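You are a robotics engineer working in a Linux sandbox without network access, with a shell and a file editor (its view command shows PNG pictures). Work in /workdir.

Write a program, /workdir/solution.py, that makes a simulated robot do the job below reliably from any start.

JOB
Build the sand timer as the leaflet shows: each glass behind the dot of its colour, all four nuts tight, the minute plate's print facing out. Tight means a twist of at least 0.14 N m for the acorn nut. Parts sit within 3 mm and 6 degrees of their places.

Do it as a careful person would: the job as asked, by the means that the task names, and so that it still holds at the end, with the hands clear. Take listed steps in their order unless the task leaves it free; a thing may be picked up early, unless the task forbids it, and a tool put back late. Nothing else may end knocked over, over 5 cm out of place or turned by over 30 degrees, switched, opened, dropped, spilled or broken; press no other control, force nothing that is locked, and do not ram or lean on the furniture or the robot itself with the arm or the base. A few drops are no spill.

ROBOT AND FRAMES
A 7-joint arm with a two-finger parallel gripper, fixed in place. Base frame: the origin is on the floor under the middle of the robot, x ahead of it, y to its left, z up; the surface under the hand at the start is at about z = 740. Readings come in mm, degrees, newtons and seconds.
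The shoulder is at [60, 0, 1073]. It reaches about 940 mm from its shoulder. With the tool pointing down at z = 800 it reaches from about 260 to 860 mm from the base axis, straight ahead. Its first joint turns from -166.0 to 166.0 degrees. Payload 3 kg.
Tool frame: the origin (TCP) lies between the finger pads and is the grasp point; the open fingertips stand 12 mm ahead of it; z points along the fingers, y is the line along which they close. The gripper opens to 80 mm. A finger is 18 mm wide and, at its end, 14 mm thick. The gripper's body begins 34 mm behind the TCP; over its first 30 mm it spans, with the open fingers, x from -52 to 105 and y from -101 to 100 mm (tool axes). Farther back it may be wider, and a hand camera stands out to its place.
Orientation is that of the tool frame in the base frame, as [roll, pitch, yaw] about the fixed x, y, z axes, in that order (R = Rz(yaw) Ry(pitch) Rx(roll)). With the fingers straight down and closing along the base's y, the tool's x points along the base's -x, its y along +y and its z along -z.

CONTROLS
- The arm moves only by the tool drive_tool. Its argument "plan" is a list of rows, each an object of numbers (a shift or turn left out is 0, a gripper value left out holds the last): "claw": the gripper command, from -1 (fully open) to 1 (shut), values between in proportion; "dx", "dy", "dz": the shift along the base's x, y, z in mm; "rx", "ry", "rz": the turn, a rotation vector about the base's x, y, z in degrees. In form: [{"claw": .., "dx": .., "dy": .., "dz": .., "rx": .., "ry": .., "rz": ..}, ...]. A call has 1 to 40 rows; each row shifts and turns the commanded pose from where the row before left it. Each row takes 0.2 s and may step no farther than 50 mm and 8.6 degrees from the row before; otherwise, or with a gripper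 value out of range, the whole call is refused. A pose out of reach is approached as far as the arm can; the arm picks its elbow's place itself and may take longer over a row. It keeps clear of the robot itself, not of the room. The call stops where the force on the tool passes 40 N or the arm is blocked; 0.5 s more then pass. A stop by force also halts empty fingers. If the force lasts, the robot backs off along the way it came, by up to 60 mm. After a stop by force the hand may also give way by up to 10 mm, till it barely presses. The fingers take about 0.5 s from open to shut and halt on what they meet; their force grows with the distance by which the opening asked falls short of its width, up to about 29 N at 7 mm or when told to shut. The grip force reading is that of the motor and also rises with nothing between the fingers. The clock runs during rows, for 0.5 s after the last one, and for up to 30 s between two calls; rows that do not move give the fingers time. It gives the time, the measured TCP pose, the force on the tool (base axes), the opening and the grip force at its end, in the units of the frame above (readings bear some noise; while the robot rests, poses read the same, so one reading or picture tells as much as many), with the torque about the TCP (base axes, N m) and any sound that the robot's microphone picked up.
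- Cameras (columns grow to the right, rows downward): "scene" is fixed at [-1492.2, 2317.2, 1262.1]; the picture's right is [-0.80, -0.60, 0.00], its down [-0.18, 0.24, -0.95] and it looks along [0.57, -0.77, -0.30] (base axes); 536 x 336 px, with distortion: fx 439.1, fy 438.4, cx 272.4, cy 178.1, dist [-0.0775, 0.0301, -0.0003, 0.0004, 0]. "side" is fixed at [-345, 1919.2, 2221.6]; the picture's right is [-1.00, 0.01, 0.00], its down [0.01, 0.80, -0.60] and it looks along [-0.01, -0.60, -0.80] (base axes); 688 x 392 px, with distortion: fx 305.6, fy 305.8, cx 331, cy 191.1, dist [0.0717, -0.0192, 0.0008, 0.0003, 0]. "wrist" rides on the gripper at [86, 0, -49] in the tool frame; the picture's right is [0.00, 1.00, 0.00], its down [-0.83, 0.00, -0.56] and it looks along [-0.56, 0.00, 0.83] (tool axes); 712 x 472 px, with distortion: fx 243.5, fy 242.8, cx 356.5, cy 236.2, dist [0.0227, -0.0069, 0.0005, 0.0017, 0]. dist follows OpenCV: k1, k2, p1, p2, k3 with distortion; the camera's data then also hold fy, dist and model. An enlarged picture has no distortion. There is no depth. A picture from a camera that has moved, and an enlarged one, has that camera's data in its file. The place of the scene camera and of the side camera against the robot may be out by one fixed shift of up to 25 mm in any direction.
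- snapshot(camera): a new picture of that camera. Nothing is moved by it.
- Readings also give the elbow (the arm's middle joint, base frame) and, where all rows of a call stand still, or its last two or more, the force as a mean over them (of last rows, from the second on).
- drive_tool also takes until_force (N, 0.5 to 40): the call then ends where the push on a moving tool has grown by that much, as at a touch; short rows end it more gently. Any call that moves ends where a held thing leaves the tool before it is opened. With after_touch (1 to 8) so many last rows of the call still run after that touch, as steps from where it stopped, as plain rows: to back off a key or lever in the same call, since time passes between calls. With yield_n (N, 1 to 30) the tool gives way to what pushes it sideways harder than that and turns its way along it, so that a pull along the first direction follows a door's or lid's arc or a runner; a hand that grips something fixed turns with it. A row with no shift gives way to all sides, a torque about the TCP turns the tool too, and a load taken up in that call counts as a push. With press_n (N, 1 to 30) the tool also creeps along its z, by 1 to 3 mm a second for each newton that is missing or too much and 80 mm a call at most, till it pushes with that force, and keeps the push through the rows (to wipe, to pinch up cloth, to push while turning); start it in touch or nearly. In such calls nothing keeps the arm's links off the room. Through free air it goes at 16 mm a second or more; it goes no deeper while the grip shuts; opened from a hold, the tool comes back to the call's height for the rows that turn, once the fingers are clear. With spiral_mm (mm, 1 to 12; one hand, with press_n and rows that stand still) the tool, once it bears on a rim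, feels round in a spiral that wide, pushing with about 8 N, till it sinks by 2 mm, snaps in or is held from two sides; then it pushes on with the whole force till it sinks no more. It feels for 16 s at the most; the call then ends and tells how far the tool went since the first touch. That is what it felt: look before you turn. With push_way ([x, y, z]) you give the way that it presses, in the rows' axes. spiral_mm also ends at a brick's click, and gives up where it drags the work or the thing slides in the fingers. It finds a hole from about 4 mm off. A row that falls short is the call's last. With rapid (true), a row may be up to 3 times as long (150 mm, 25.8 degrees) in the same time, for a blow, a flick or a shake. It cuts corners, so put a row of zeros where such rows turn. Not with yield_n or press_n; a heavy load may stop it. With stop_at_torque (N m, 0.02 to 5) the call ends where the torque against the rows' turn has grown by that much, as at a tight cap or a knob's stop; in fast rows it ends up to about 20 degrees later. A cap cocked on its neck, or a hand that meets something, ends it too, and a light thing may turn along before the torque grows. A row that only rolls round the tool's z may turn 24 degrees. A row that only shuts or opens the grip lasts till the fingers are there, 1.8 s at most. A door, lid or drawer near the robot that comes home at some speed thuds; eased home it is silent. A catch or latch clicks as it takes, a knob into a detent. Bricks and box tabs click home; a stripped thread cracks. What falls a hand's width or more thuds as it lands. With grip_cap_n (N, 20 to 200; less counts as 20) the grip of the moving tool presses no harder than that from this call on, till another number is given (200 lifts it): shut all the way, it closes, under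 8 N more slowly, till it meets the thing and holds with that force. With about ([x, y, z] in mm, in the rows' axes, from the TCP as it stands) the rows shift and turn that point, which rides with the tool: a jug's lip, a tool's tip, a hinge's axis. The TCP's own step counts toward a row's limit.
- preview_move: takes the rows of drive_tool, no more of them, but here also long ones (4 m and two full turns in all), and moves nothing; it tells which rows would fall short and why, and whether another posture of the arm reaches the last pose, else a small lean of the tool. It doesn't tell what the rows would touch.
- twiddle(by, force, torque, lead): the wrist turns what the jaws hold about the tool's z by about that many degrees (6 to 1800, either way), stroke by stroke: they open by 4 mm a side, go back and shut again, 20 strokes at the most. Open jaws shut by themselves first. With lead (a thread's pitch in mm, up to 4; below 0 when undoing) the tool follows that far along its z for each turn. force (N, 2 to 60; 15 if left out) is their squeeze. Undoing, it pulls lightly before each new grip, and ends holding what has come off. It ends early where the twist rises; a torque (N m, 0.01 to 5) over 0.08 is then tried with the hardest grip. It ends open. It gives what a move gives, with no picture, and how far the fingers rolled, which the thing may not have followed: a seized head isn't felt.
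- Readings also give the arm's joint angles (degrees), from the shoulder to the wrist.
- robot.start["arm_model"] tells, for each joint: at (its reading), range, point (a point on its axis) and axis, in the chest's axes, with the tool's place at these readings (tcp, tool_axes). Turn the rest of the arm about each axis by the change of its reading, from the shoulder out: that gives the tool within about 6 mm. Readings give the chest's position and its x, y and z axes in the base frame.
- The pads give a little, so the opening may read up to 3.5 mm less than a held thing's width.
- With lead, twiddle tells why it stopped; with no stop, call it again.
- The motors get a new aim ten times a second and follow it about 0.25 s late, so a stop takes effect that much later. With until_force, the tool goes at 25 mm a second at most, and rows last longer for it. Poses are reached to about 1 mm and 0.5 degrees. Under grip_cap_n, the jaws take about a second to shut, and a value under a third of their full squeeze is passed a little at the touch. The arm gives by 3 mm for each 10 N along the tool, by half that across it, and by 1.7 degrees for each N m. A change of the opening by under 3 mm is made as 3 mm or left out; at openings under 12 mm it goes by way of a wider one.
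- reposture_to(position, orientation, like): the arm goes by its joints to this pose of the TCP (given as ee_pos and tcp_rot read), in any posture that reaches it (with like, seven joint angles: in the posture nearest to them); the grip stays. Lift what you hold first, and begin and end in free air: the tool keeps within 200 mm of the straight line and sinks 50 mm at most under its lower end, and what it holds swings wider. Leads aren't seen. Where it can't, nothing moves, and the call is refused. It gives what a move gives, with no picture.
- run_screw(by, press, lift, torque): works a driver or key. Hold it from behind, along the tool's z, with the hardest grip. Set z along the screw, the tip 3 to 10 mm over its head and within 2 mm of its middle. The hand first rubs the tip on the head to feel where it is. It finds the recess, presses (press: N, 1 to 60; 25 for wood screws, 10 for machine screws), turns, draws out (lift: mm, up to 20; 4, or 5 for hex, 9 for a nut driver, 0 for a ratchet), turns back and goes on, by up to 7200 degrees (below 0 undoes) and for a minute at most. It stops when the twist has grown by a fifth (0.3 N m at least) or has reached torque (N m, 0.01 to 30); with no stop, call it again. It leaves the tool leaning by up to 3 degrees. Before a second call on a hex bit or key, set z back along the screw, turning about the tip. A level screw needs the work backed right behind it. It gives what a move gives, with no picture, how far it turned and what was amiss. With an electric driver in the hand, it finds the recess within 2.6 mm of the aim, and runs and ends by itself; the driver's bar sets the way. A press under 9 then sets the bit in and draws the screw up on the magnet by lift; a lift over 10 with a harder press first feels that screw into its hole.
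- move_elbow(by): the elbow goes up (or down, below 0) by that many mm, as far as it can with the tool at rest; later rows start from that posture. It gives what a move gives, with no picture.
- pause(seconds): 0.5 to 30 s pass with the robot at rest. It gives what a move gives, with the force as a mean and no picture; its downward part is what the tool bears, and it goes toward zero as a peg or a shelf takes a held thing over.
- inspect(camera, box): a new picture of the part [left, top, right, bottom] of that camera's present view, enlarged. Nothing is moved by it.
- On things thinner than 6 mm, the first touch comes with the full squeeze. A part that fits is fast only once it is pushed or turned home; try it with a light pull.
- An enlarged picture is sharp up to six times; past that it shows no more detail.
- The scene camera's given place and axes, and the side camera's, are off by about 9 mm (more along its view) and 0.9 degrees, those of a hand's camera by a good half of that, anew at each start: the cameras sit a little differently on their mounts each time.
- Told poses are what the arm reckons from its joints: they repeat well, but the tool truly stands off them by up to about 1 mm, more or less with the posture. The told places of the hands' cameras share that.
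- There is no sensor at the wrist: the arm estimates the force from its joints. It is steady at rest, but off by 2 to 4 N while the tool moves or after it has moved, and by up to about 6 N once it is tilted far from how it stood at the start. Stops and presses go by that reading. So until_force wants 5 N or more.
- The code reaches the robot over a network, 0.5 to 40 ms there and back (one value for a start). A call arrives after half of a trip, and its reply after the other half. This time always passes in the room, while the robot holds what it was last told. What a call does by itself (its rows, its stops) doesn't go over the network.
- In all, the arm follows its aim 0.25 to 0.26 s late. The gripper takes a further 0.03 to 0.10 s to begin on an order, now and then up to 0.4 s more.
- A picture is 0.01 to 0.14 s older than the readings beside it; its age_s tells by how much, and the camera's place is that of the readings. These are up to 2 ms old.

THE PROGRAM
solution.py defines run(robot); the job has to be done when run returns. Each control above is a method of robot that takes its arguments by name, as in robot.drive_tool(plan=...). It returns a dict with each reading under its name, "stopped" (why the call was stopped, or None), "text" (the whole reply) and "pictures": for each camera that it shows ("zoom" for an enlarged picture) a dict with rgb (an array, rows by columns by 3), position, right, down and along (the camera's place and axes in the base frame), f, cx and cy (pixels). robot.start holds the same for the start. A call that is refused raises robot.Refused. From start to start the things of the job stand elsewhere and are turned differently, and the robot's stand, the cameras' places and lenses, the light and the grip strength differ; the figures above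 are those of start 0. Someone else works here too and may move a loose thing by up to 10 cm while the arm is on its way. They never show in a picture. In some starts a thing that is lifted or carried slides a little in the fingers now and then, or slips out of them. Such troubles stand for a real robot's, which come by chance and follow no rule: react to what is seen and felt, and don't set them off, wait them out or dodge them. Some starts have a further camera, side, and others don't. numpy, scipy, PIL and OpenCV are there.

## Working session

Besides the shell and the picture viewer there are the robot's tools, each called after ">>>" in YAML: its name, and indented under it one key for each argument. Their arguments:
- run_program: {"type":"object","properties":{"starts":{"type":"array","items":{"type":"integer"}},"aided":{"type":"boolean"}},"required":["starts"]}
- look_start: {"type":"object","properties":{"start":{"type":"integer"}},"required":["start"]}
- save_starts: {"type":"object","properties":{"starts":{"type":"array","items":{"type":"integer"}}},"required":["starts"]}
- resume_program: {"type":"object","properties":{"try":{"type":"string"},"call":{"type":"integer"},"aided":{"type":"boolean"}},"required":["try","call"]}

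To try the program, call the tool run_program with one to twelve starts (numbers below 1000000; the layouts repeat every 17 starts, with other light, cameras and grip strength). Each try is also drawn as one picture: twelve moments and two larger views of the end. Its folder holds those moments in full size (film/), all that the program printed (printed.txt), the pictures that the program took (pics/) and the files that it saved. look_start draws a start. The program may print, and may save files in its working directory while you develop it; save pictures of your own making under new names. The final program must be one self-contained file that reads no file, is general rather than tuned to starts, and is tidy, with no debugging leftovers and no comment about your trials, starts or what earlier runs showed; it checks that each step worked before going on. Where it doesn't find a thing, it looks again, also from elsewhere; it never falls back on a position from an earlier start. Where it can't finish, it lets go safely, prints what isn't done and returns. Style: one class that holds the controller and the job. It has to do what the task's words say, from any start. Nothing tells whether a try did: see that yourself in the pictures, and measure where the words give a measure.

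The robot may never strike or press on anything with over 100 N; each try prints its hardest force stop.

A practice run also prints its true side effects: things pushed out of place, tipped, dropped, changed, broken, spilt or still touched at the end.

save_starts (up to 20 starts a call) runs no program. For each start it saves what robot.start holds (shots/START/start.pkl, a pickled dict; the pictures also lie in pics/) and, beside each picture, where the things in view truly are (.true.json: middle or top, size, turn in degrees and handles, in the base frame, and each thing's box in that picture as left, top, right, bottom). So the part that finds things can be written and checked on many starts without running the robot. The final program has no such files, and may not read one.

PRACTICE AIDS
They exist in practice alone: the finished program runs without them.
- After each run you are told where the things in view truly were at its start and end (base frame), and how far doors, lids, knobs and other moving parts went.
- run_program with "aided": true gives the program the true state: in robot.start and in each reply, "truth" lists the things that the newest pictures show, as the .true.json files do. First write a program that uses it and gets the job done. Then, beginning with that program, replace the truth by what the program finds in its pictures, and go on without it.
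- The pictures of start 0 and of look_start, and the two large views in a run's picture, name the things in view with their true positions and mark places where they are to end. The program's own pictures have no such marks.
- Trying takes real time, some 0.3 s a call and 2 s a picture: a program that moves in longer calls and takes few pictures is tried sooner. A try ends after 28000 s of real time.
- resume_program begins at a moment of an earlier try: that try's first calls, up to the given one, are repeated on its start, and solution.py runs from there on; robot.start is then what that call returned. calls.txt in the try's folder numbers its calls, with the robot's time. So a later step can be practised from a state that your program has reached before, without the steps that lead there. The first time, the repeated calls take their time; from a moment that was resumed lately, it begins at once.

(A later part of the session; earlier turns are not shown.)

View /workdir/v/m0.png

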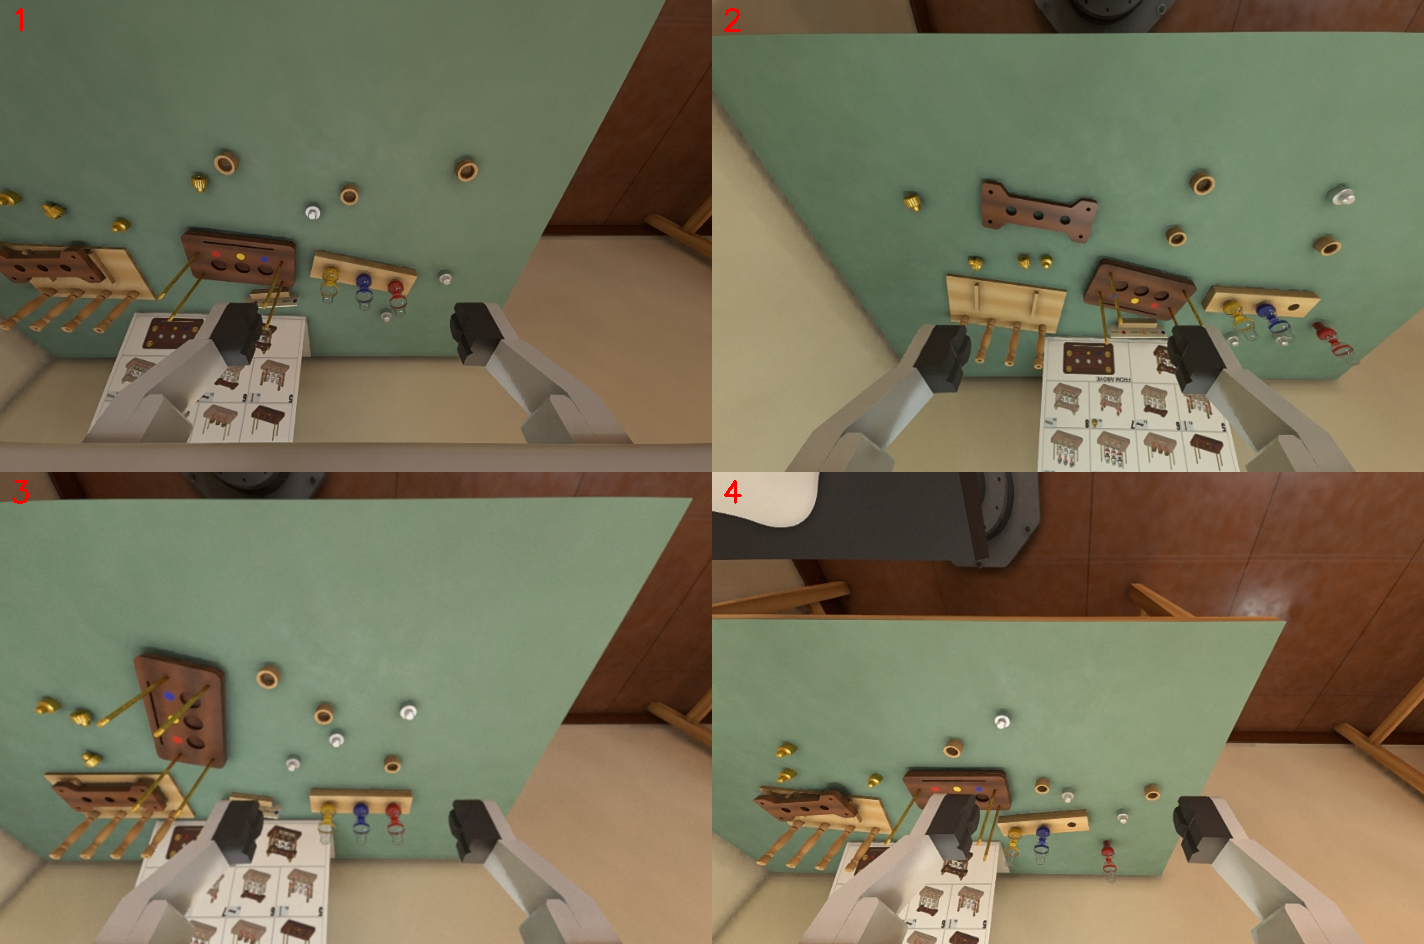

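View /workdir/v/m1.png

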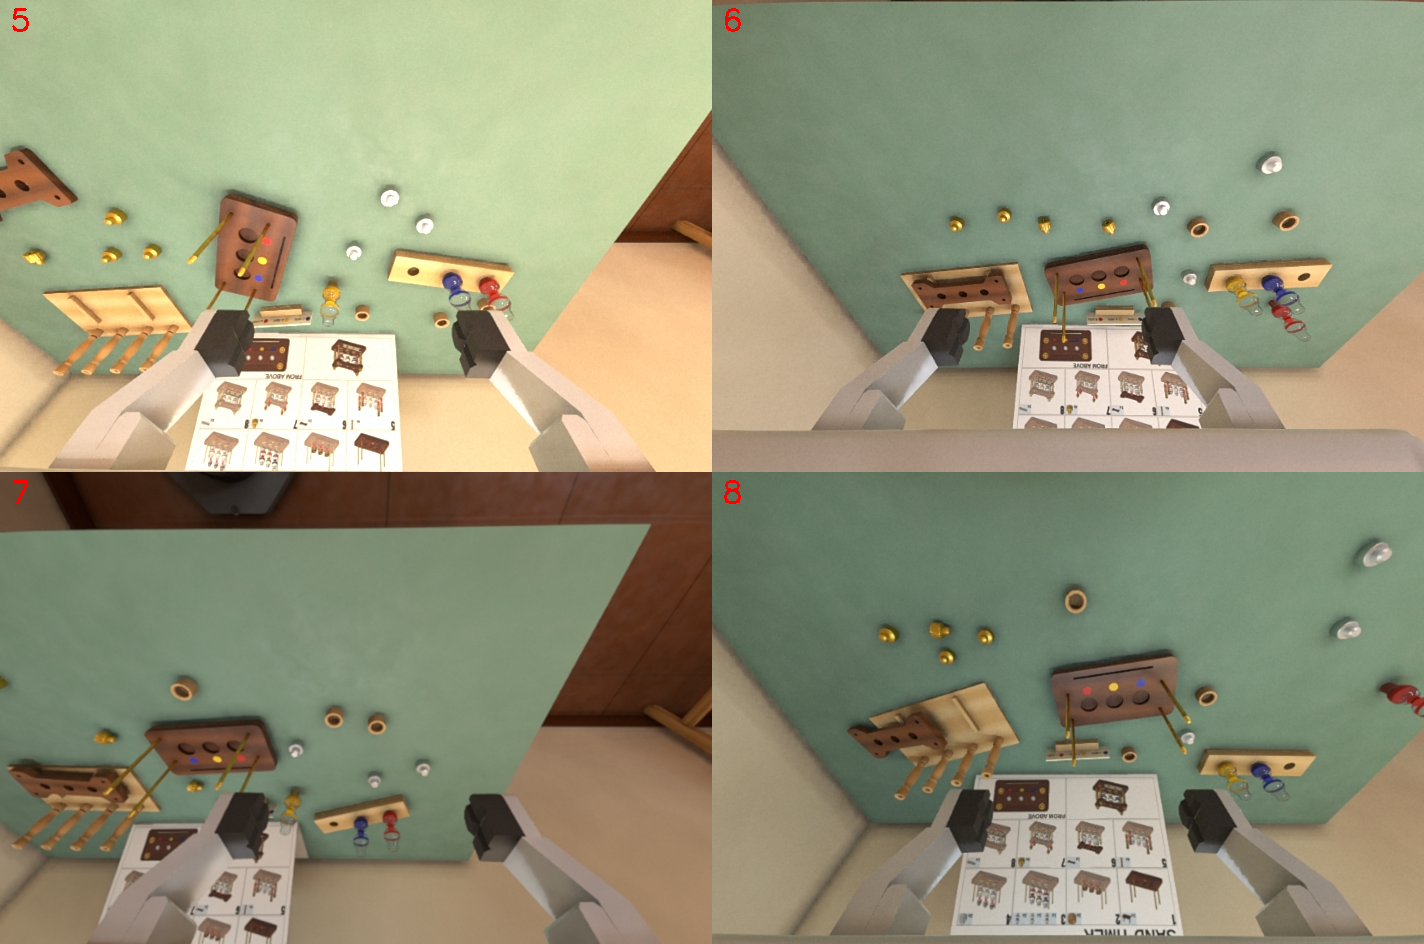

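View /workdir/v/m2.png

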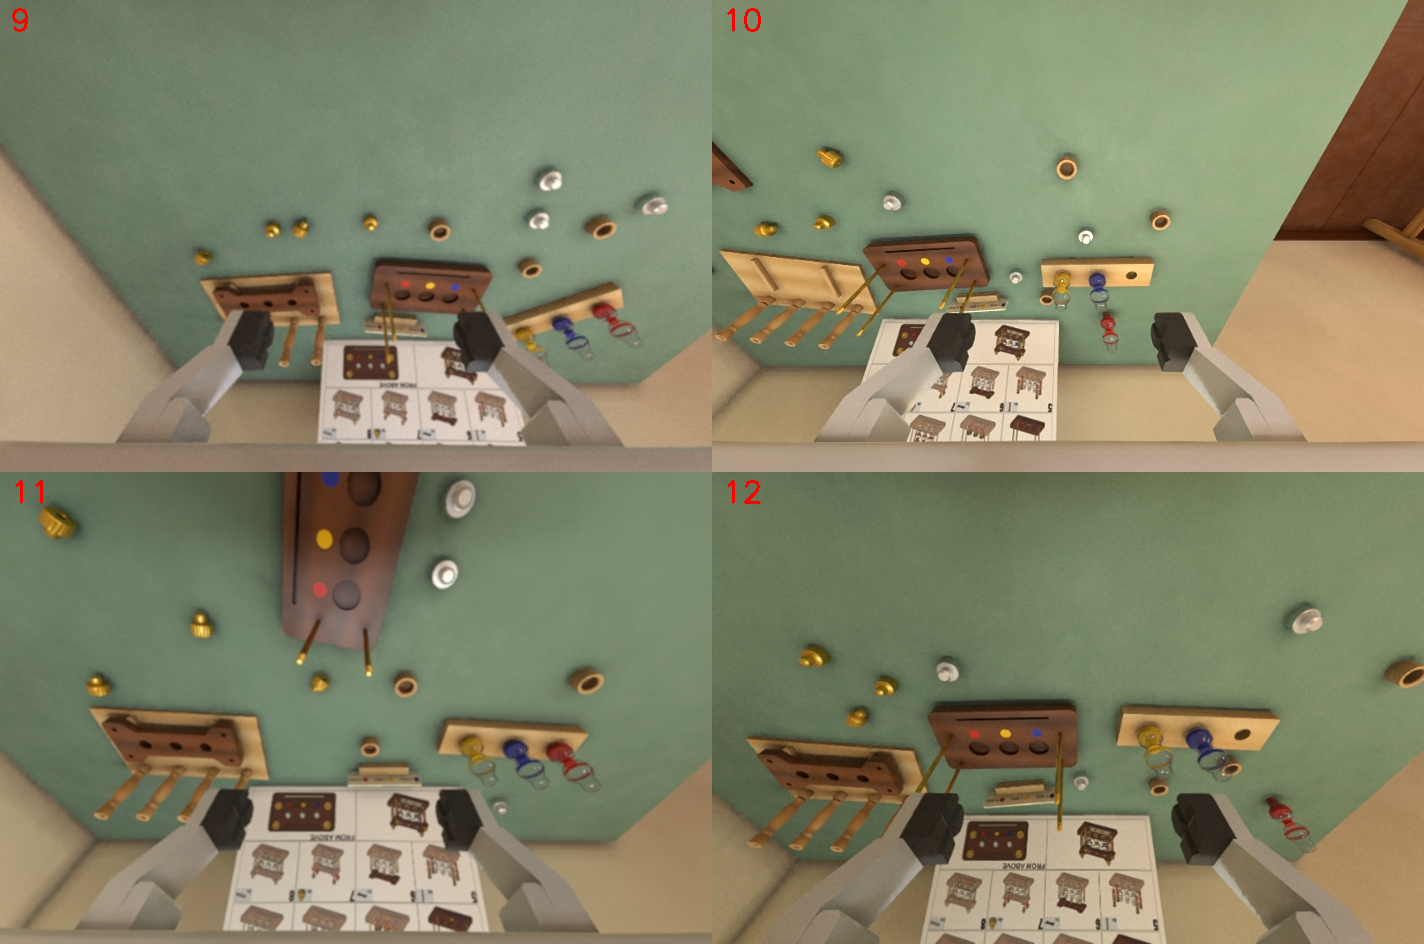

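View /workdir/v/m3.png

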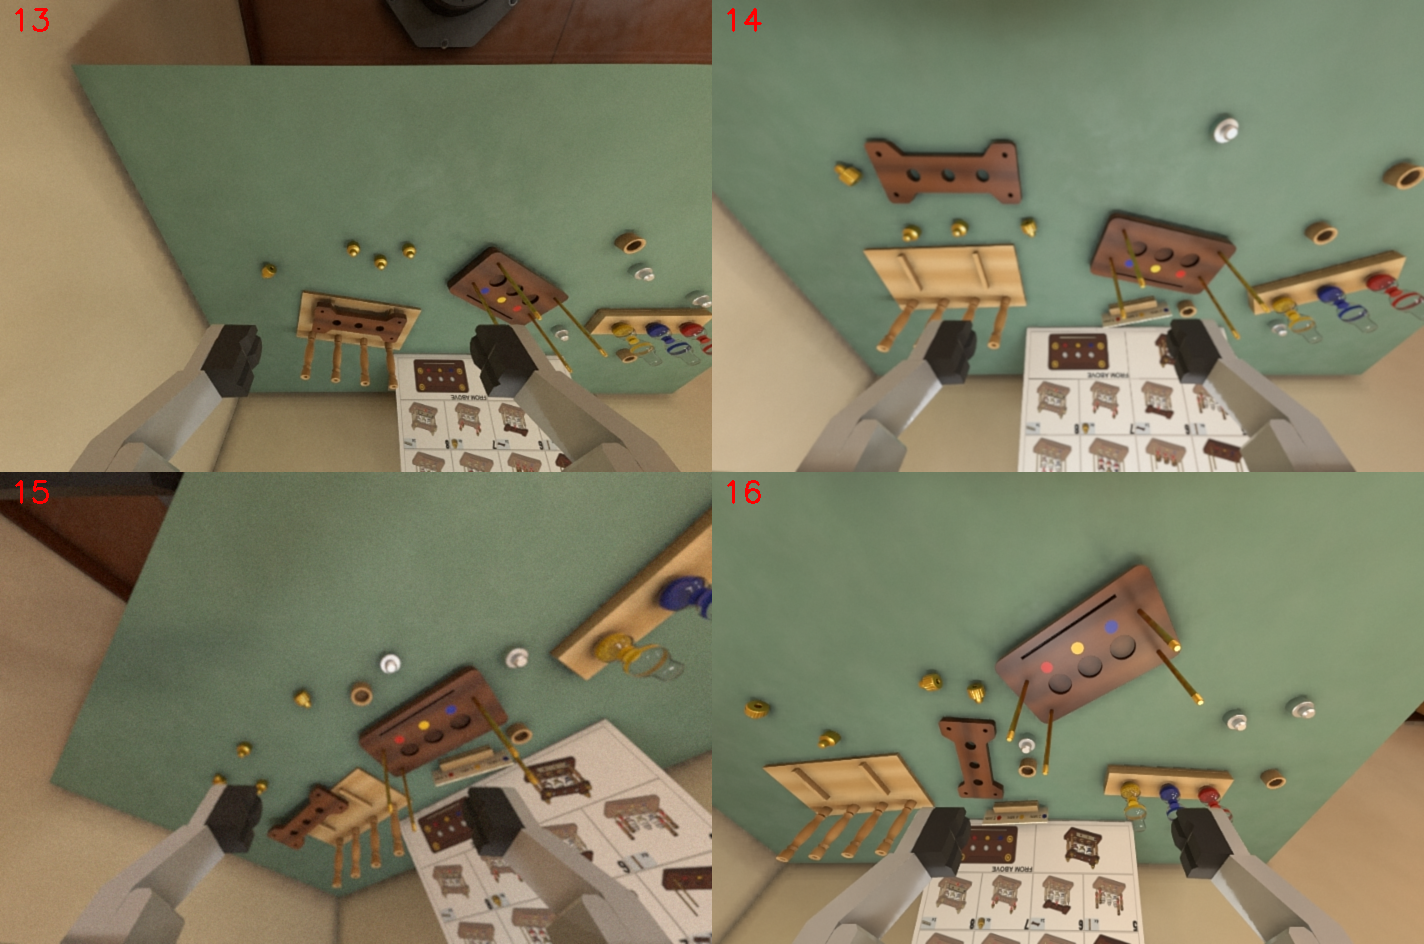

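```bash
cd /workdir; python3 -c "
import json,pickle,numpy as np
for s in range(17):
    d=pickle.load(open(f'shots/{s}/start.pkl','rb'))
    w=d['pictures']['wrist']
    from scipy.spatial.transform import Rotation as R
    Rt=R.from_euler('xyz',d['tcp_rot'],degrees=True).as_matrix()
    print('---',s,d['ee_pos'],d['tcp_rot'],'chest',d['chest position'],'sh',d['arm_model']['point'][0],'cam',np.round(Rt.T@(w['position']-d['ee_pos']),1),np.round(Rt.T@w['along'],3),w['f'],w['dist'][:2], d['joint angles'])
    seen={}
    for c in ['wrist','side','scene']:
        try: t=json.load(open(f'shots/{s}/pics/000_{c}.true.json'))
        except: continue
        for x in t['things']:
            seen[(x['name'],tuple(x['centre']))]=x
    names=sorted(set(k[0] for k in seen))
    for n in names:
        print('  ',n,[(tuple(int(v) for v in k[1]),int(x['yaw']),x['tilt']) if 'yaw' in x else x for k,x in seen.items() if k[0]==n])
" | cut -c1-260
```

```text
--- 0 [522.5, -92.8, 1020.3] [-180.0, 0.1, 179.9] chest [0.1, -0.0, 1073.1] sh [60.0, 0.0, 0.0] cam [ 85.6  -0.1 -49. ] [-0.561  0.001  0.828] 243.5 [ 0.0227 -0.0069] [12.8, -10.2, -23.8, 137.2, -5.2, 52.2, -7.4]
   blue sand glass [((705, 300, 793), 90, 0)]
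   cork seat [((575, 134, 750), 59, 0), ((870, 317, 750), 102, 0), ((791, 323, 750), 147, 0)]
   minute plate [((750, 11, 761), -104, 0)]
   red sand glass [((705, 370, 793), 90, 0)]
   spindle [((752, -257, 796), 86, 0), ((748, -317, 796), 86, 0), ((744, -376, 796), 86, 0), ((740, -436, 796), 86, 0)]
   steel cap [((424, 133, 753), -48, 0), ((518, 261, 753), -25, 0), ((498, 351, 753), -31, 0)]
   timer base [((591, -55, 808), 169, 0)]
   timer top [((470, -298, 746), 94, 0)]
   yellow sand glass [((660, 74, 787), 147, 0)]
--- 1 [403.2, 269.8, 1081.9] [-180.0, 0.0, 180.0] chest [0.0, -0.1, 1073.0] sh [60.0, 0.0, 0.0] cam [ 85.7   0.1 -48.8] [-0.563 -0.     0.827] 243.5 [ 0.0227 -0.0069] [36.2, -19.7, 1.9, 138.0, 0.7, 61.7, 37.6]
   blue sand glass [((687, 285, 793), 75, 0)]
   cork seat [((446, 65, 750), -165, 0), ((458, 445, 750), 51, 0), ((501, 258, 750), -62, 0)]
   minute plate [((763, 71, 761), -86, 0)]
   red sand glass [((705, 352, 793), 75, 0)]
   spindle [((747, -237, 796), 87, 0), ((744, -297, 796), 87, 0), ((740, -356, 796), 87, 0), ((737, -416, 796), 87, 0)]
   steel cap [((534, 192, 753), -13, 0), ((698, 462, 753), -86, 0), ((826, 343, 753), -173, 0)]
   timer base [((646, 38, 808), -99, 0)]
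   timer top [((650, -353, 764), 90, 0)]
   yellow sand glass [((668, 217, 793), 75, 0)]
--- 2 [357.0, -110.6, 1066.9] [180.0, 0.0, -180.0] chest [-0.1, 0.1, 1073.0] sh [60.0, 0.0, 0.0] cam [ 85.9   0.2 -49.1] [-0.562 -0.002  0.827] 243.5 [ 0.0227 -0.0069] [-6.1, -43.9, -13.3, 157.5, -10.1, 65.9, -11.6]
   blue sand glass [((687, 297, 793), 86, 0)]
   cork seat [((516, 80, 750), 98, 0), ((537, 353, 750), -40, 0), ((417, 95, 750), 4, 0)]
   minute plate [((780, 50, 761), -90, 0)]
   red sand glass [((774, 476, 787), 25, 0)]
   spindle [((781, -175, 796), 79, 0), ((770, -234, 796), 79, 0), ((758, -292, 796), 79, 0), ((747, -351, 796), 79, 0)]
   steel cap [((821, 290, 753), 11, 0), ((439, 318, 753), -148, 0), ((818, 406, 753), -161, 0)]
   timer base [((656, 33, 808), 73, 0)]
   timer top [((473, -163, 746), 79, 0)]
   yellow sand glass [((681, 227, 793), 86, 0)]
--- 3 [367.1, 317.7, 1037.1] [-180.0, 0.0, 180.0] chest [-0.1, -0.1, 1073.0] sh [60.0, 0.0, 0.0] cam [ 85.7  -0.  -48.9] [-0.562  0.001  0.827] 243.5 [ 0.0227 -0.0069] [45.5, -15.9, 0.5, 141.3, 0.1, 54.6, 45.8]
   blue sand glass [((752, 327, 793), 88, 0)]
   cork seat [((634, 387, 750), 111, 0), ((442, 184, 750), 61, 0), ((512, 263, 750), 122, 0)]
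   minute plate [((759, 82, 761), -103, 0)]
   red sand glass [((754, 397, 793), 88, 0)]
   spindle [((791, -101, 796), 90, 0), ((791, -161, 796), 90, 0), ((790, -221, 796), 90, 0), ((790, -281, 796), 90, 0)]
   steel cap [((567, 282, 753), 61, 0), ((507, 404, 753), 117, 0), ((628, 194, 753), -142, 0)]
   timer base [((519, 35, 808), -15, 0)]
   timer top [((713, -191, 764), -90, 0)]
   yellow sand glass [((750, 257, 793), 88, 0)]
--- 4 [229.6, 336.2, 1043.4] [180.0, 0.0, 180.0] chest [-0.1, -0.0, 1072.9] sh [60.0, 0.0, 0.0] cam [ 86.1   0.2 -48.9] [-0.563 -0.001  0.827] 243.5 [ 0.0227 -0.0069] [62.0, -28.5, 1.2, 151.5, 0.7, 57.1, 62.6]
   acorn nut [((565, -81, 754), 62, 0)]
   blue sand glass [((725, 271, 793), 99, 0)]
   cork seat [((580, 275, 750), -3, 0), ((598, 514, 750), -179, 0), ((471, 112, 750), -6, 0)]
   red sand glass [((830, 437, 787), -12, 0)]
   spindle [((758, -162, 796), 80, 0), ((748, -221, 796), 80, 0), ((738, -280, 796), 80, 0), ((728, -339, 796), 80, 0)]
   steel cap [((689, 461, 753), -18, 0), ((610, 330, 753), -23, 0), ((402, 216, 753), 45, 0)]
   timer base [((596, 95, 808), -90, 0)]
   timer top [((639, -255, 764), 96, 0)]
   yellow sand glass [((735, 201, 793), 99, 0)]
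--- 5 [394.1, 283.0, 1042.3] [-180.0, 0.0, 180.0] chest [-0.0, -0.0, 1072.9] sh [60.0, 0.0, 0.0] cam [ 86.2  -0.4 -49. ] [-0.562  0.     0.827] 243.5 [ 0.0227 -0.0069] [40.2, -17.0, 0.0, 141.5, 0.0, 55.4, 40.2]
   blue sand glass [((634, 455, 793), 80, 0)]
   cork seat [((728, 553, 750), 177, 0), ((751, 294, 750), -4, 0), ((775, 468, 750), -93, 0)]
   minute plate [((760, 120, 761), -85, 0)]
   red sand glass [((646, 524, 793), 80, 0)]
   spindle [((804, -136, 796), 94, 0), ((809, -196, 796), 94, 0), ((813, -256, 796), 94, 0), ((818, -316, 796), 94, 0)]
   steel cap [((526, 394, 753), -176, 0), ((581, 278, 753), 100, 0), ((477, 333, 753), 60, 0)]
   timer base [((587, 99, 808), 159, 0)]
   timer top [((467, -255, 746), -76, 0)]
   yellow sand glass [((673, 234, 787), 53, 0)]
--- 6 [392.3, -64.5, 1065.7] [180.0, 0.0, 180.0] chest [-0.0, 0.1, 1073.0] sh [60.0, 0.0, 0.0] cam [ 85.4  -0.3 -48.5] [-0.563 -0.002  0.826] 243.5 [ 0.0227 -0.0069] [-9.7, -38.0, -1.3, 154.9, -0.9, 63.1, -10.2]
   blue sand glass [((654, 347, 793), 94, 0)]
   cork seat [((758, 175, 750), 138, 0), ((522, 325, 750), 24, 0), ((536, 176, 750), 161, 0)]
   minute plate [((780, 50, 761), -90, 0)]
   red sand glass [((746, 412, 787), -155, 0)]
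   spindle [((754, -180, 796), 97, 0), ((761, -239, 796), 97, 0), ((768, -299, 796), 97, 0), ((775, -358, 796), 97, 0)]
   steel cap [((659, 195, 753), 18, 0), ((422, 252, 753), 0, 0), ((495, 101, 753), 103, 0)]
   timer base [((656, 7, 808), 104, 0)]
   timer top [((687, -278, 764), -83, 0)]
   yellow sand glass [((659, 277, 793), 94, 0)]
--- 7 [381.5, 409.7, 1039.6] [180.0, 0.0, 180.0] chest [0.1, 0.0, 1073.1] sh [60.0, 0.0, 0.0] cam [ 85.9  -0.3 -49. ] [-0.563  0.     0.826] 243.5 [ 0.0227 -0.0069] [51.0, -2.6, 0.8, 126.5, 0.0, 56.1, 51.9]
   blue sand glass [((838, 410, 793), 111, 0)]
   cork seat [((546, 363, 750), -5, 0), ((491, 128, 750), 143, 0), ((562, 437, 750), 103, 0)]
   minute plate [((805, 148, 761), -91, 0)]
   red sand glass [((813, 476, 793), 111, 0)]
   spindle [((807, -106, 796), 89, 0), ((806, -166, 796), 89, 0), ((804, -226, 796), 89, 0), ((803, -286, 796), 89, 0)]
   steel cap [((671, 534, 753), 166, 0), ((709, 438, 753), -161, 0), ((621, 287, 753), -91, 0)]
   timer base [((620, 135, 808), 94, 0)]
   timer top [((713, -189, 764), 84, 0)]
   yellow sand glass [((764, 262, 787), -94, 0)]
--- 8 [471.8, -70.8, 1078.1] [179.9, 0.0, 180.0] chest [-0.0, -0.1, 1073.1] sh [60.0, 0.0, 0.0] cam [ 85.8  -0.4 -48.8] [-0.562 -0.002  0.827] 243.5 [ 0.0227 -0.0069] [-8.6, -22.9, -1.1, 141.4, -0.4, 61.5, -9.4]
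   blue sand glass [((783, 325, 793), 89, 0)]
   cork seat [((613, 169, 750), 146, 0), ((759, 51, 750), -26, 0), ((452, -68, 750), 112, 0)]
   minute plate [((747, -60, 761), -86, 0)]
   red sand glass [((600, 486, 787), -178, 0)]
   spindle [((719, -221, 796), 108, 0), ((737, -278, 796), 108, 0), ((756, -335, 796), 108, 0), ((775, -392, 796), 108, 0)]
   steel cap [((496, 342, 753), -21, 0), ((399, 317, 753), 25, 0), ((710, 162, 753), -126, 0)]
   timer base [((605, 2, 808), -81, 0)]
   timer top [((702, -418, 760), -72, 9)]
   yellow sand glass [((783, 255, 793), 89, 0)]
--- 9 [400.1, -146.3, 1025.7] [-180.0, 0.0, -180.0] chest [-0.2, -0.1, 1072.9] sh [60.0, 0.0, 0.0] cam [ 85.9   0.3 -49. ] [-0.562  0.     0.827] 243.5 [ 0.0227 -0.0069] [-18.9, -28.4, -4.4, 154.1, -2.6, 54.3, -21.2]
   acorn nut [((512, -128, 754), 111, 0)]
   blue sand glass [((731, 256, 793), 125, 0)]
   cork seat [((603, 155, 750), -39, 0), ((518, 230, 750), -119, 0), ((523, -18, 750), -31, 0)]
   minute plate [((764, -69, 761), -96, 0)]
   red sand glass [((691, 314, 793), 125, 0)]
   spindle [((751, -224, 796), 95, 0), ((756, -283, 796), 95, 0), ((761, -343, 796), 95, 0)]
   steel cap [((440, 118, 753), 158, 0), ((504, 129, 753), 45, 0), ((479, 282, 753), -9, 0)]
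   timer base [((656, -17, 808), -95, 0)]
   timer top [((681, -320, 764), -85, 0)]
   yellow sand glass [((771, 198, 793), 125, 0)]
--- 10 [422.0, 238.9, 1066.2] [-179.9, 0.0, 180.0] chest [-0.0, 0.3, 1073.0] sh [60.0, 0.0, 0.0] cam [ 85.5  -0.2 -48.8] [-0.561  0.     0.828] 243.5 [ 0.0227 -0.0069] [31.6, -19.2, 1.8, 140.0, 0.6, 59.3, 32.9]
   blue sand glass [((670, 300, 793), 91, 0)]
   cork seat [((742, 196, 750), -117, 0), ((452, 240, 750), -81, 0), ((545, 403, 750), -3, 0)]
   minute plate [((757, 43, 761), -85, 0)]
   red sand glass [((810, 334, 787), -115, 0)]
   spindle [((774, -231, 796), 81, 0), ((764, -291, 796), 81, 0), ((755, -350, 796), 81, 0), ((745, -409, 796), 81, 0)]
   steel cap [((679, 135, 753), -62, 0), ((579, 274, 753), 143, 0), ((511, -50, 753), 22, 0)]
   timer base [((648, -29, 808), -86, 0)]
   timer top [((465, -372, 746), -77, 0)]
   yellow sand glass [((671, 230, 793), 91, 0)]
--- 11 [517.3, 46.1, 1002.7] [180.0, 0.0, -179.9] chest [-0.0, -0.2, 1073.0] sh [60.0, 0.0, 0.0] cam [ 86.5  -0.  -48.9] [-0.562  0.     0.827] 243.5 [ 0.0227 -0.0069] [5.7, -9.9, 0.0, 140.7, 0.0, 49.2, 5.7]
   blue sand glass [((700, 301, 793), 86, 0)]
   cork seat [((589, 368, 750), 78, 0), ((715, 74, 750), 75, 0), ((595, 120, 750), 92, 0)]
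   minute plate [((785, 101, 761), -89, 0)]
   red sand glass [((705, 371, 793), 86, 0)]
   spindle [((780, -150, 796), 86, 0), ((776, -210, 796), 86, 0), ((772, -270, 796), 86, 0), ((768, -330, 796), 86, 0)]
   steel cap [((458, 146, 753), 5, 0), ((396, 148, 753), 68, 0), ((878, 344, 753), 23, 0)]
   timer base [((429, 37, 808), -11, 0)]
   timer top [((697, -235, 764), -94, 0)]
   yellow sand glass [((694, 231, 793), 86, 0)]
--- 12 [438.1, 0.2, 991.7] [-179.9, 0.0, -179.9] chest [0.1, -0.1, 1073.2] sh [60.0, 0.0, 0.0] cam [ 86.4   0.1 -48.8] [-0.563  0.001  0.827] 243.5 [ 0.0227 -0.0069] [0.3, -23.4, -0.2, 155.6, -0.3, 47.8, 0.1]
   blue sand glass [((592, 187, 793), 88, 0)]
   cork seat [((672, 270, 750), -139, 0), ((500, 428, 750), 173, 0), ((727, 164, 750), 140, 0)]
   minute plate [((746, -86, 761), -83, 0)]
   red sand glass [((778, 395, 787), 78, 0)]
   spindle [((765, -300, 796), 84, 0), ((759, -360, 796), 84, 0), ((752, -419, 796), 84, 0), ((746, -479, 796), 84, 0)]
   steel cap [((435, 264, 753), -17, 0), ((712, 24, 753), 92, 0), ((497, -152, 753), 58, 0)]
   timer base [((610, -90, 808), -88, 0)]
   timer top [((678, -381, 764), -96, 0)]
   yellow sand glass [((589, 117, 793), 88, 0)]
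--- 13 [372.7, -295.9, 1044.7] [179.9, 0.0, 180.0] chest [-0.0, 0.2, 1073.0] sh [60.0, 0.0, 0.0] cam [ 86.2  -0.3 -48.7] [-0.562 -0.     0.827] 243.5 [ 0.0227 -0.0069] [9.4, -28.7, -49.8, 141.4, -24.8, 60.5, -23.8]
   blue sand glass [((737, 319, 793), 91, 0)]
   cork seat [((418, 291, 750), 34, 0), ((867, 354, 750), 8, 0), ((531, 156, 750), 90, 0)]
   minute plate [((839, 59, 761), -88, 0)]
   red sand glass [((736, 389, 793), 91, 0)]
   spindle [((825, -223, 796), 78, 0), ((812, -282, 796), 78, 0), ((799, -340, 796), 78, 0), ((786, -399, 796), 78, 0)]
   steel cap [((597, 218, 753), 164, 0), ((667, 376, 753), 104, 0), ((777, 155, 753), 18, 0)]
   timer base [((644, -8, 808), 57, 0)]
   timer top [((730, -294, 764), -102, 0)]
   yellow sand glass [((738, 249, 793), 91, 0)]
--- 14 [455.0, -64.5, 1019.7] [-180.0, 0.0, 179.9] chest [-0.2, -0.1, 1073.2] sh [60.0, 0.0, 0.0] cam [ 86.1  -0.2 -49. ] [-0.562 -0.001  0.827] 243.5 [ 0.0227 -0.0069] [-8.3, -22.0, -1.0, 149.8, -0.4, 52.2, -8.8]
   blue sand glass [((696, 379, 793), 114, 0)]
   cork seat [((583, 319, 750), 136, 0), ((492, 377, 750), 174, 0), ((759, 162, 750), 49, 0)]
   minute plate [((766, 60, 761), -73, 0)]
   red sand glass [((667, 443, 793), 114, 0)]
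   spindle [((732, -190, 796), 92, 0), ((734, -249, 796), 92, 0), ((736, -309, 796), 92, 0), ((737, -369, 796), 92, 0)]
   steel cap [((463, 521, 753), -59, 0), ((819, 364, 753), -135, 0), ((432, 123, 753), 142, 0)]
   timer base [((627, 82, 808), 74, 0)]
   timer top [((483, -228, 746), 89, 0)]
   yellow sand glass [((724, 315, 793), 114, 0)]
--- 15 [292.1, 420.6, 1014.8] [-180.0, 0.0, -180.0] chest [0.0, -0.0, 1072.8] sh [60.0, 0.0, 0.0] cam [ 85.7  -0.3 -49. ] [-0.562 -0.001  0.827] 243.5 [ 0.0227 -0.0069] [61.0, -7.4, 0.1, 136.0, 0.0, 51.4, 61.1]
   acorn nut [((407, 336, 750), 121, 90)]
   blue sand glass [((257, 758, 793), 149, 0)]
   cork seat [((30, 669, 750), -116, 0), ((469, 678, 750), -133, 0), ((394, 423, 750), 4, 0)]
   minute plate [((540, 614, 761), -63, 0)]
   red sand glass [((198, 795, 793), 149, 0)]
   spindle [((668, 491, 796), 139, 0), ((714, 452, 796), 139, 0), ((759, 413, 796), 139, 0), ((805, 374, 796), 139, 0)]
   steel cap [((346, 461, 753), 104, 0), ((338, 627, 753), 28, 0)]
   timer base [((458, 531, 808), -50, 0)]
   timer top [((699, 308, 763), -41, 6)]
   yellow sand glass [((317, 722, 793), 149, 0)]
--- 16 [414.0, 114.6, 1003.7] [179.8, 0.1, 179.9] chest [-0.1, 0.2, 1073.1] sh [60.0, 0.0, 0.0] cam [ 86.    0.5 -48.9] [-0.563 -0.     0.827] 243.5 [ 0.0227 -0.0069] [17.0, -25.9, 0.9, 155.8, 0.7, 50.0, 17.4]
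   blue sand glass [((696, 292, 793), 86, 0)]
   cork seat [((656, 41, 750), -90, 0), ((855, 368, 750), 84, 0), ((682, 479, 750), -125, 0)]
   minute plate [((787, 7, 761), -86, 0)]
   red sand glass [((701, 362, 793), 86, 0)]
   spindle [((759, -201, 796), 97, 0), ((767, -260, 796), 97, 0), ((774, -320, 796), 97, 0), ((781, -379, 796), 97, 0)]
   steel cap [((551, 364, 753), -142, 0), ((599, 45, 753), 110, 0), ((528, 448, 753), -6, 0)]
   timer base [((448, 133, 808), -57, 0)]
   timer top [((649, -51, 746), 176, 0)]
   yellow sand glass [((692, 222, 793), 86, 0)]
```

```bash
cd /workdir; cat > lib0.py <<'EOF'
import numpy as np, cv2, json, pickle
from scipy.spatial.transform import Rotation as Rot
def Rz(a): return Rot.from_euler('z',a,degrees=True).as_matrix()
def Ry(a): return Rot.from_euler('y',a,degrees=True).as_matrix()
def Rx(a): return Rot.from_euler('x',a,degrees=True).as_matrix()
DOWN=np.diag([-1.,1,-1])
class B:
    def __init__(s,robot):
        s.r=robot; s.last=robot.start; s.n=0
    @property
    def p(s): return np.array(s.last['ee_pos'],float)
    @property
    def R(s): return Rot.from_euler('xyz',s.last['tcp_rot'],degrees=True).as_matrix()
    def go(s,p,R=None,claw=None,step=45,**kw):
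        R=s.R if R is None else R
        d=np.array(p,float)-s.p; rv=Rot.from_matrix(R@s.R.T).as_rotvec(degrees=True)
        n=int(max(1,np.ceil(np.linalg.norm(d)/step),np.ceil(np.linalg.norm(rv)/8)))
        row=dict(zip(['dx','dy','dz','rx','ry','rz'],[float(v) for v in np.r_[d,rv]/n]))
        if claw is not None: row['claw']=claw
        s.last=s.r.drive_tool(plan=[row]*n,**kw)
        print('go',np.round(p,1),'->',s.last['ee_pos'],s.last['tcp_rot'],s.last['stopped'],s.last['ft_force'],s.last['finger_gap'],s.last['time'],list(s.last['pictures']))
        return s.last
    def save(s,name,rep):
        pickle.dump(rep,open(name+'.pkl','wb'))
def project(c,P):
    P=np.atleast_2d(P)-c['position']
    x=P@c['right']/(P@c['along']); y=P@c['down']/(P@c['along'])
    k1,k2,p1,p2,k3=c.get('dist',np.zeros(5)); r2=x*x+y*y; g=1+k1*r2+k2*r2*r2+k3*r2**3
    return np.c_[c['f']*(x*g+2*p1*x*y+p2*(r2+2*x*x))+c['cx'],c.get('fy',c['f'])*(y*g+p1*(r2+2*y*y)+2*p2*x*y)+c['cy']]
EOF
cat lib0.py > solution.py; cat >> solution.py <<'EOF'
def run(robot):
    b=B(robot)
    def zoom(P,h,name):
        c=robot.snapshot(camera='wrist')['pictures']['wrist']
        u,v=project(c,P)[0]
        r=robot.inspect(camera='wrist',box=[int(u-1.5*h),int(v-h),int(u+1.5*h),int(v+h)])
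        print(name,r['text'],{k:(v if k!='rgb' else v.shape) for k,v in r['pictures']['zoom'].items()})
        b.save(name,r)
    r=b.go([600,20,1000],Ry(-30)@DOWN)
    print(r['text'])
    r=robot.snapshot(camera='wrist'); print(r['text'])
    robot.inspect(camera='wrist',box=[200,20,520,300])
    b.go([700,20,960],Ry(-35)@DOWN)
    robot.snapshot(camera='wrist')
    robot.inspect(camera='wrist',box=[200,20,520,300])
    b.go([600,20,1000],DOWN)
    b.go([620,0,950],DOWN)
    zoom([750,11,761],40,'plate')
    zoom([591,-55,770],110,'base')
    b.go([620,-300,930],DOWN)
    zoom([745,-340,790],80,'spindles')
    zoom([600,-250,750],60,'nuts')
    b.go([600,250,900],DOWN)
    zoom([705,320,790],70,'glass')
    zoom([518,261,753],40,'cap')
    zoom([575,134,753],40,'cork')
EOF
```

```text
(no output)
```

>>> run_program:
  starts: [0]
  aided: true

```text
start 0: the program ran to its end; ended at 11 s after 24 calls; force stops 0; side effects: none; picture: runs/002_start0/film.png
truly, at the start (base frame, mm): timer base middle [591.0, -55.0, 808.0], turned 169.0 degrees; cork seat middle [575.0, 134.0, 750.0], turned 59.0 degrees; blue sand glass middle [705.0, 300.0, 793.0], turned 90.0 degrees; steel cap middle [424.0, 133.0, 753.0], turned -48.0 degrees; cork seat middle [870.0, 317.0, 750.0], turned 102.0 degrees; yellow sand glass middle [660.0, 74.0, 787.0], turned 147.0 degrees; steel cap middle [518.0, 261.0, 753.0], turned -25.0 degrees; cork seat middle [791.0, 323.0, 750.0], turned 147.0 degrees; red sand glass middle [705.0, 370.0, 793.0], turned 90.0 degrees; steel cap middle [498.0, 351.0, 753.0], turned -31.0 degrees; spindle middle [752.0, -257.0, 796.0], turned 86.0 degrees; spindle middle [748.0, -317.0, 796.0], turned 86.0 degrees;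 spindle middle [744.0, -376.0, 796.0], turned 86.0 degrees; spindle middle [740.0, -436.0, 796.0], turned 86.0 degrees; timer top middle [470.0, -298.0, 746.0], turned 94.0 degrees; minute plate middle [750.0, 11.0, 761.0], turned -104.0 degrees
truly, at the end (base frame, mm): timer base middle [591.0, -55.0, 808.0], turned 169.0 degrees; cork seat middle [575.0, 134.0, 750.0], turned 59.0 degrees; blue sand glass middle [705.0, 300.0, 793.0], turned 90.0 degrees; cork seat middle [870.0, 317.0, 750.0], turned 102.0 degrees; yellow sand glass middle [660.0, 74.0, 787.0], turned 147.0 degrees; steel cap middle [518.0, 261.0, 753.0], turned -25.0 degrees; cork seat middle [791.0, 323.0, 750.0], turned 147.0 degrees; red sand glass middle [705.0, 370.0, 793.0], turned 90.0 degrees; steel cap middle [498.0, 351.0, 753.0], turned -31.0 degrees; spindle middle [752.0, -257.0, 796.0], turned 86.0 degrees; spindle middle [748.0, -317.0, 796.0], turned 86.0 degrees; spindle middle [744.0, -376.0, 796.0], turned 86.0 degrees; spindle middle [740.0, -436.0, 796.0], turned 86.0 degrees; timer top middle [470.0, -298.0, 746.0], turned 94.0 degrees; minute plate middle [750.0, 11.0, 761.0], turned -104.0 degrees; holder block middle [705.0, 300.0, 750.0], turned -90.0 degrees
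-179.8] None [1.1, -0.9, -1.3] 80.0 4.2 []
go [620   0 950] -> [620.9, 0.1, 950.2] [-179.9, -0.3, 179.8] None [1.1, -0.2, -0.5] 80.0 5.1 []
plate 5.93 times; it has an f, cx and cy of its own {'position': array([5.346e+02, 9.000e-01, 9.988e+02]), 'right': array([ 0.0033,  1.    , -0.0015]), 'down': array([ 0.8304, -0.0019,  0.5572]), 'along': array([ 0.5571, -0.003 , -0.8304]), 'f': 1444.9, 'cx': 306.1, 'cy': 30.7, 'age_s': 0.034, 'rgb': (475, 712, 3)}
base 2.17 times; it has an f, cx and cy of its own {'position': array([5.347e+02, 9.000e-01, 9.990e+02]), 'right': array([ 0.0033,  1.    , -0.0016]), 'down': array([ 0.8297, -0.0018,  0.5582]), 'along': array([ 0.5582, -0.0031, -0.8297]), 'f': 528.9, 'cx': 487.8, 'cy': 429.3, 'age_s': 0.037, 'rgb': (475, 712, 3)}
go [ 620 -300  930] -> [619.9, -301.0, 929.9] [179.6, 0.1, -179.9] None [0.4, -0.2, -0.6] 80.0 7.2 []
spindles 2.98 times; it has an f, cx and cy of its own {'position': array([ 533.9, -301.4,  978.6]), 'right': array([-7.0e-04,  1.0e+00,  7.5e-03]), 'down': array([ 0.8268, -0.0036,  0.5625]), 'along': array([ 0.5625,  0.0066, -0.8267]), 'f': 724.7, 'cx': 464.0, 'cy': 60.3, 'age_s': 0.037, 'rgb': (475, 712, 3)}
nuts 3.96 times; it has an f, cx and cy of its own {'position': array([ 533.7, -301.2,  978.5]), 'right': array([-2.0e-04,  1.0e+00,  6.9e-03]), 'down': array([ 0.8267, -0.0037,  0.5627]), 'along': array([ 0.5627,  0.0058, -0.8266]), 'f': 965.3, 'cx': 146.6, 'cy': 554.3, 'age_s': 0.04, 'rgb': (475, 712, 3)}
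go [600 250 900] -> [600.4, 252.2, 900.2] [-179.5, 0.0, 179.9] None [0.0, -0.4, -1.0] 80.0 10.4 []
glass 3.40 times; it has an f, cx and cy of its own {'position': array([514.5, 252.5, 949. ]), 'right': array([ 0.0016,  1.    , -0.0063]), 'down': array([0.8275, 0.0022, 0.5614]), 'along': array([ 0.5614, -0.006 , -0.8275]), 'f': 828.8, 'cx': 119.8, 'cy': 0.7, 'age_s': 0.04, 'rgb': (475, 712, 3)}
cap 5.97 times; it has an f, cx and cy of its own {'position': array([514.4, 252.7, 949.3]), 'right': array([ 0.0011,  1.    , -0.0051]), 'down': array([0.8273, 0.002 , 0.5616]), 'along': array([ 0.5617, -0.0048, -0.8273]), 'f': 1453.8, 'cx': 271.2, 'cy': 1187.8, 'age_s': 0.043, 'rgb': (475, 712, 3)}
cork 5.94 times; it has an f, cx and cy of its own {'position': array([514. , 252.4, 949.2]), 'right': array([ 0.001 ,  1.    , -0.0046]), 'down': array([0.8272, 0.0018, 0.5618]), 'along': array([ 0.5618, -0.0043, -0.8272]), 'f': 1446.5, 'cx': 1220.2, 'cy': 682.7, 'age_s': 0.047, 'rgb': (475, 712, 3)}
```

```bash
cd /workdir; ls -R runs/002_start0; cat runs/002_start0/calls.txt; head -60 runs/002_start0/printed.txt | cut -c1-250; ls
```

```text
runs/002_start0:
base.pkl
calls.txt
cap.pkl
cork.pkl
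film
film.png
glass.pkl
nuts.pkl
pics
plate.pkl
printed.txt
solution.py
spindles.pkl

runs/002_start0/film:
00_0s.png
01_0s.png
02_5s.png
03_5s.png
04_5s.png
05_5s.png
06_10s.png
07_10s.png
08_10s.png
09_10s.png
10_11s.png
11_11s.png

runs/002_start0/pics:
000_scene.json
000_scene.png
000_side.json
000_side.png
000_wrist.json
000_wrist.png
002_wrist.json
002_wrist.png
003_zoom.json
003_zoom.png
005_wrist.json
005_wrist.png
006_zoom.json
006_zoom.png
010_wrist.json
010_wrist.png
011_zoom.json
011_zoom.png
012_wrist.json
012_wrist.png
013_zoom.json
013_zoom.png
015_wrist.json
015_wrist.png
016_zoom.json
016_zoom.png
017_wrist.json
017_wrist.png
018_zoom.json
018_zoom.png
021_wrist.json
021_wrist.png
022_zoom.json
022_zoom.png
023_wrist.json
023_wrist.png
024_zoom.json
024_zoom.png
025_wrist.json
025_wrist.png
026_zoom.json
026_zoom.png
1 1.4 s drive_tool
2 1.4 s snapshot
3 1.4 s inspect
4 2.5 s drive_tool
5 2.6 s snapshot
6 2.6 s inspect
7 4.2 s drive_tool
8 5.1 s drive_tool
9 5.1 s snapshot
10 5.2 s inspect
11 5.2 s snapshot
12 5.2 s inspect
13 7.2 s drive_tool
14 7.2 s snapshot
15 7.2 s inspect
16 7.3 s snapshot
17 7.3 s inspect
18 10.4 s drive_tool
19 10.5 s snapshot
20 10.5 s inspect
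21 10.5 s snapshot
22 10.6 s inspect
23 10.6 s snapshot
24 10.6 s inspect
go [ 600   20 1000] -> [600.0, 19.5, 999.7] [-179.8, 29.5, 179.8] None [0.2, -0.7, 0.1] 80.0 1.4 []
time: 1.4
ee_pos: [600.0, 19.5, 999.7]
tcp_rot: [-179.8, 29.5, 179.8]
ft_force: [0.2, -0.7, 0.1]
moment: [-0.13, 0.08, 0.02]
finger_gap: 80.0
grasp_force: 0.1
joint angles: [15.7, -3.3, -14.9, 145.9, -10.3, 7.9, 10.6]
elbow: [125.0, -3.9, 1392.8]
joints allow a turn about the tool's z of: [110.0, -260.0]
chest position: [0.0, -0.0, 1073.1]
chest axes: [[1.0, 0.0, 0.0], [0.0, 1.0, 0.0], [0.0, 0.0, 1.0]]
taken
go [700  20 960] -> [699.4, 20.5, 960.0] [179.9, 35.1, -179.9] None [0.8, -0.7, 1.0] 80.0 2.5 []
go [ 600   20 1000] -> [600.2, 19.6, 1000.2] [179.9, 0.5, -179.8] None [1.1, -0.9, -1.3] 80.0 4.2 []
go [620   0 950] -> [620.9, 0.1, 950.2] [-179.9, -0.3, 179.8] None [1.1, -0.2, -0.5] 80.0 5.1 []
plate 5.93 times; it has an f, cx and cy of its own {'position': array([5.346e+02, 9.000e-01, 9.988e+02]), 'right': array([ 0.0033,  1.    , -0.0015]), 'down': array([ 0.8304, -0.0019,  0.5572]), 'along': array([ 0.5571, -0.003 , -0.8304]), 'f': 1444
base 2.17 times; it has an f, cx and cy of its own {'position': array([5.347e+02, 9.000e-01, 9.990e+02]), 'right': array([ 0.0033,  1.    , -0.0016]), 'down': array([ 0.8297, -0.0018,  0.5582]), 'along': array([ 0.5582, -0.0031, -0.8297]), 'f': 528.9
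go [ 620 -300  930] -> [619.9, -301.0, 929.9] [179.6, 0.1, -179.9] None [0.4, -0.2, -0.6] 80.0 7.2 []
spindles 2.98 times; it has an f, cx and cy of its own {'position': array([ 533.9, -301.4,  978.6]), 'right': array([-7.0e-04,  1.0e+00,  7.5e-03]), 'down': array([ 0.8268, -0.0036,  0.5625]), 'along': array([ 0.5625,  0.0066, -0.8267]), 'f': 724.7, 
nuts 3.96 times; it has an f, cx and cy of its own {'position': array([ 533.7, -301.2,  978.5]), 'right': array([-2.0e-04,  1.0e+00,  6.9e-03]), 'down': array([ 0.8267, -0.0037,  0.5627]), 'along': array([ 0.5627,  0.0058, -0.8266]), 'f': 965.3, 'cx'
go [600 250 900] -> [600.4, 252.2, 900.2] [-179.5, 0.0, 179.9] None [0.0, -0.4, -1.0] 80.0 10.4 []
glass 3.40 times; it has an f, cx and cy of its own {'position': array([514.5, 252.5, 949. ]), 'right': array([ 0.0016,  1.    , -0.0063]), 'down': array([0.8275, 0.0022, 0.5614]), 'along': array([ 0.5614, -0.006 , -0.8275]), 'f': 828.8, 'cx': 119.8,
cap 5.97 times; it has an f, cx and cy of its own {'position': array([514.4, 252.7, 949.3]), 'right': array([ 0.0011,  1.    , -0.0051]), 'down': array([0.8273, 0.002 , 0.5616]), 'along': array([ 0.5617, -0.0048, -0.8273]), 'f': 1453.8, 'cx': 271.2, 
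cork 5.94 times; it has an f, cx and cy of its own {'position': array([514. , 252.4, 949.2]), 'right': array([ 0.001 ,  1.    , -0.0046]), 'down': array([0.8272, 0.0018, 0.5618]), 'along': array([ 0.5618, -0.0043, -0.8272]), 'f': 1446.5, 'cx': 1220.2
lib0.py
pics
runs
shots
solution.py
start0
v
```

View /workdir/runs/002_start0/film.png

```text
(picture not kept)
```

```bash
cd /workdir; cat > mont.py <<'EOF'
import sys,cv2,numpy as np
# usage: mont.py out cols w [r] files...
out=sys.argv[1]; cols=int(sys.argv[2]); w=int(sys.argv[3]); fs=sys.argv[4:]
rot=fs[0]=='r'
if rot: fs=fs[1:]
ims=[]
for f in fs:
    im=cv2.imread(f)
    if rot: im=im[::-1,::-1]
    im=cv2.resize(im,(w,int(w*im.shape[0]/im.shape[1])),interpolation=cv2.INTER_CUBIC if w>im.shape[1] else cv2.INTER_AREA)
    cv2.putText(im,f.split('/')[-1][:-4],(3,12),0,0.45,(0,0,255),1); ims.append(im)
h=max(i.shape[0] for i in ims)
ims=[np.pad(i,((0,h-i.shape[0]),(0,0),(0,0))) for i in ims]
while len(ims)%cols: ims.append(ims[0]*0)
cv2.imwrite(out,np.vstack([np.hstack(ims[i:i+cols]) for i in range(0,len(ims),cols)]))
EOF
P=runs/002_start0/pics; python3 mont.py v/a.png 2 712 r $P/002_wrist.png $P/003_zoom.png $P/005_wrist.png $P/006_zoom.png;  python3 mont.py v/b.png 2 712 r $P/011_zoom.png $P/013_zoom.png $P/016_zoom.png $P/018_zoom.png $P/022_zoom.png $P/024_zoom.png
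```

```text
(no output)
```

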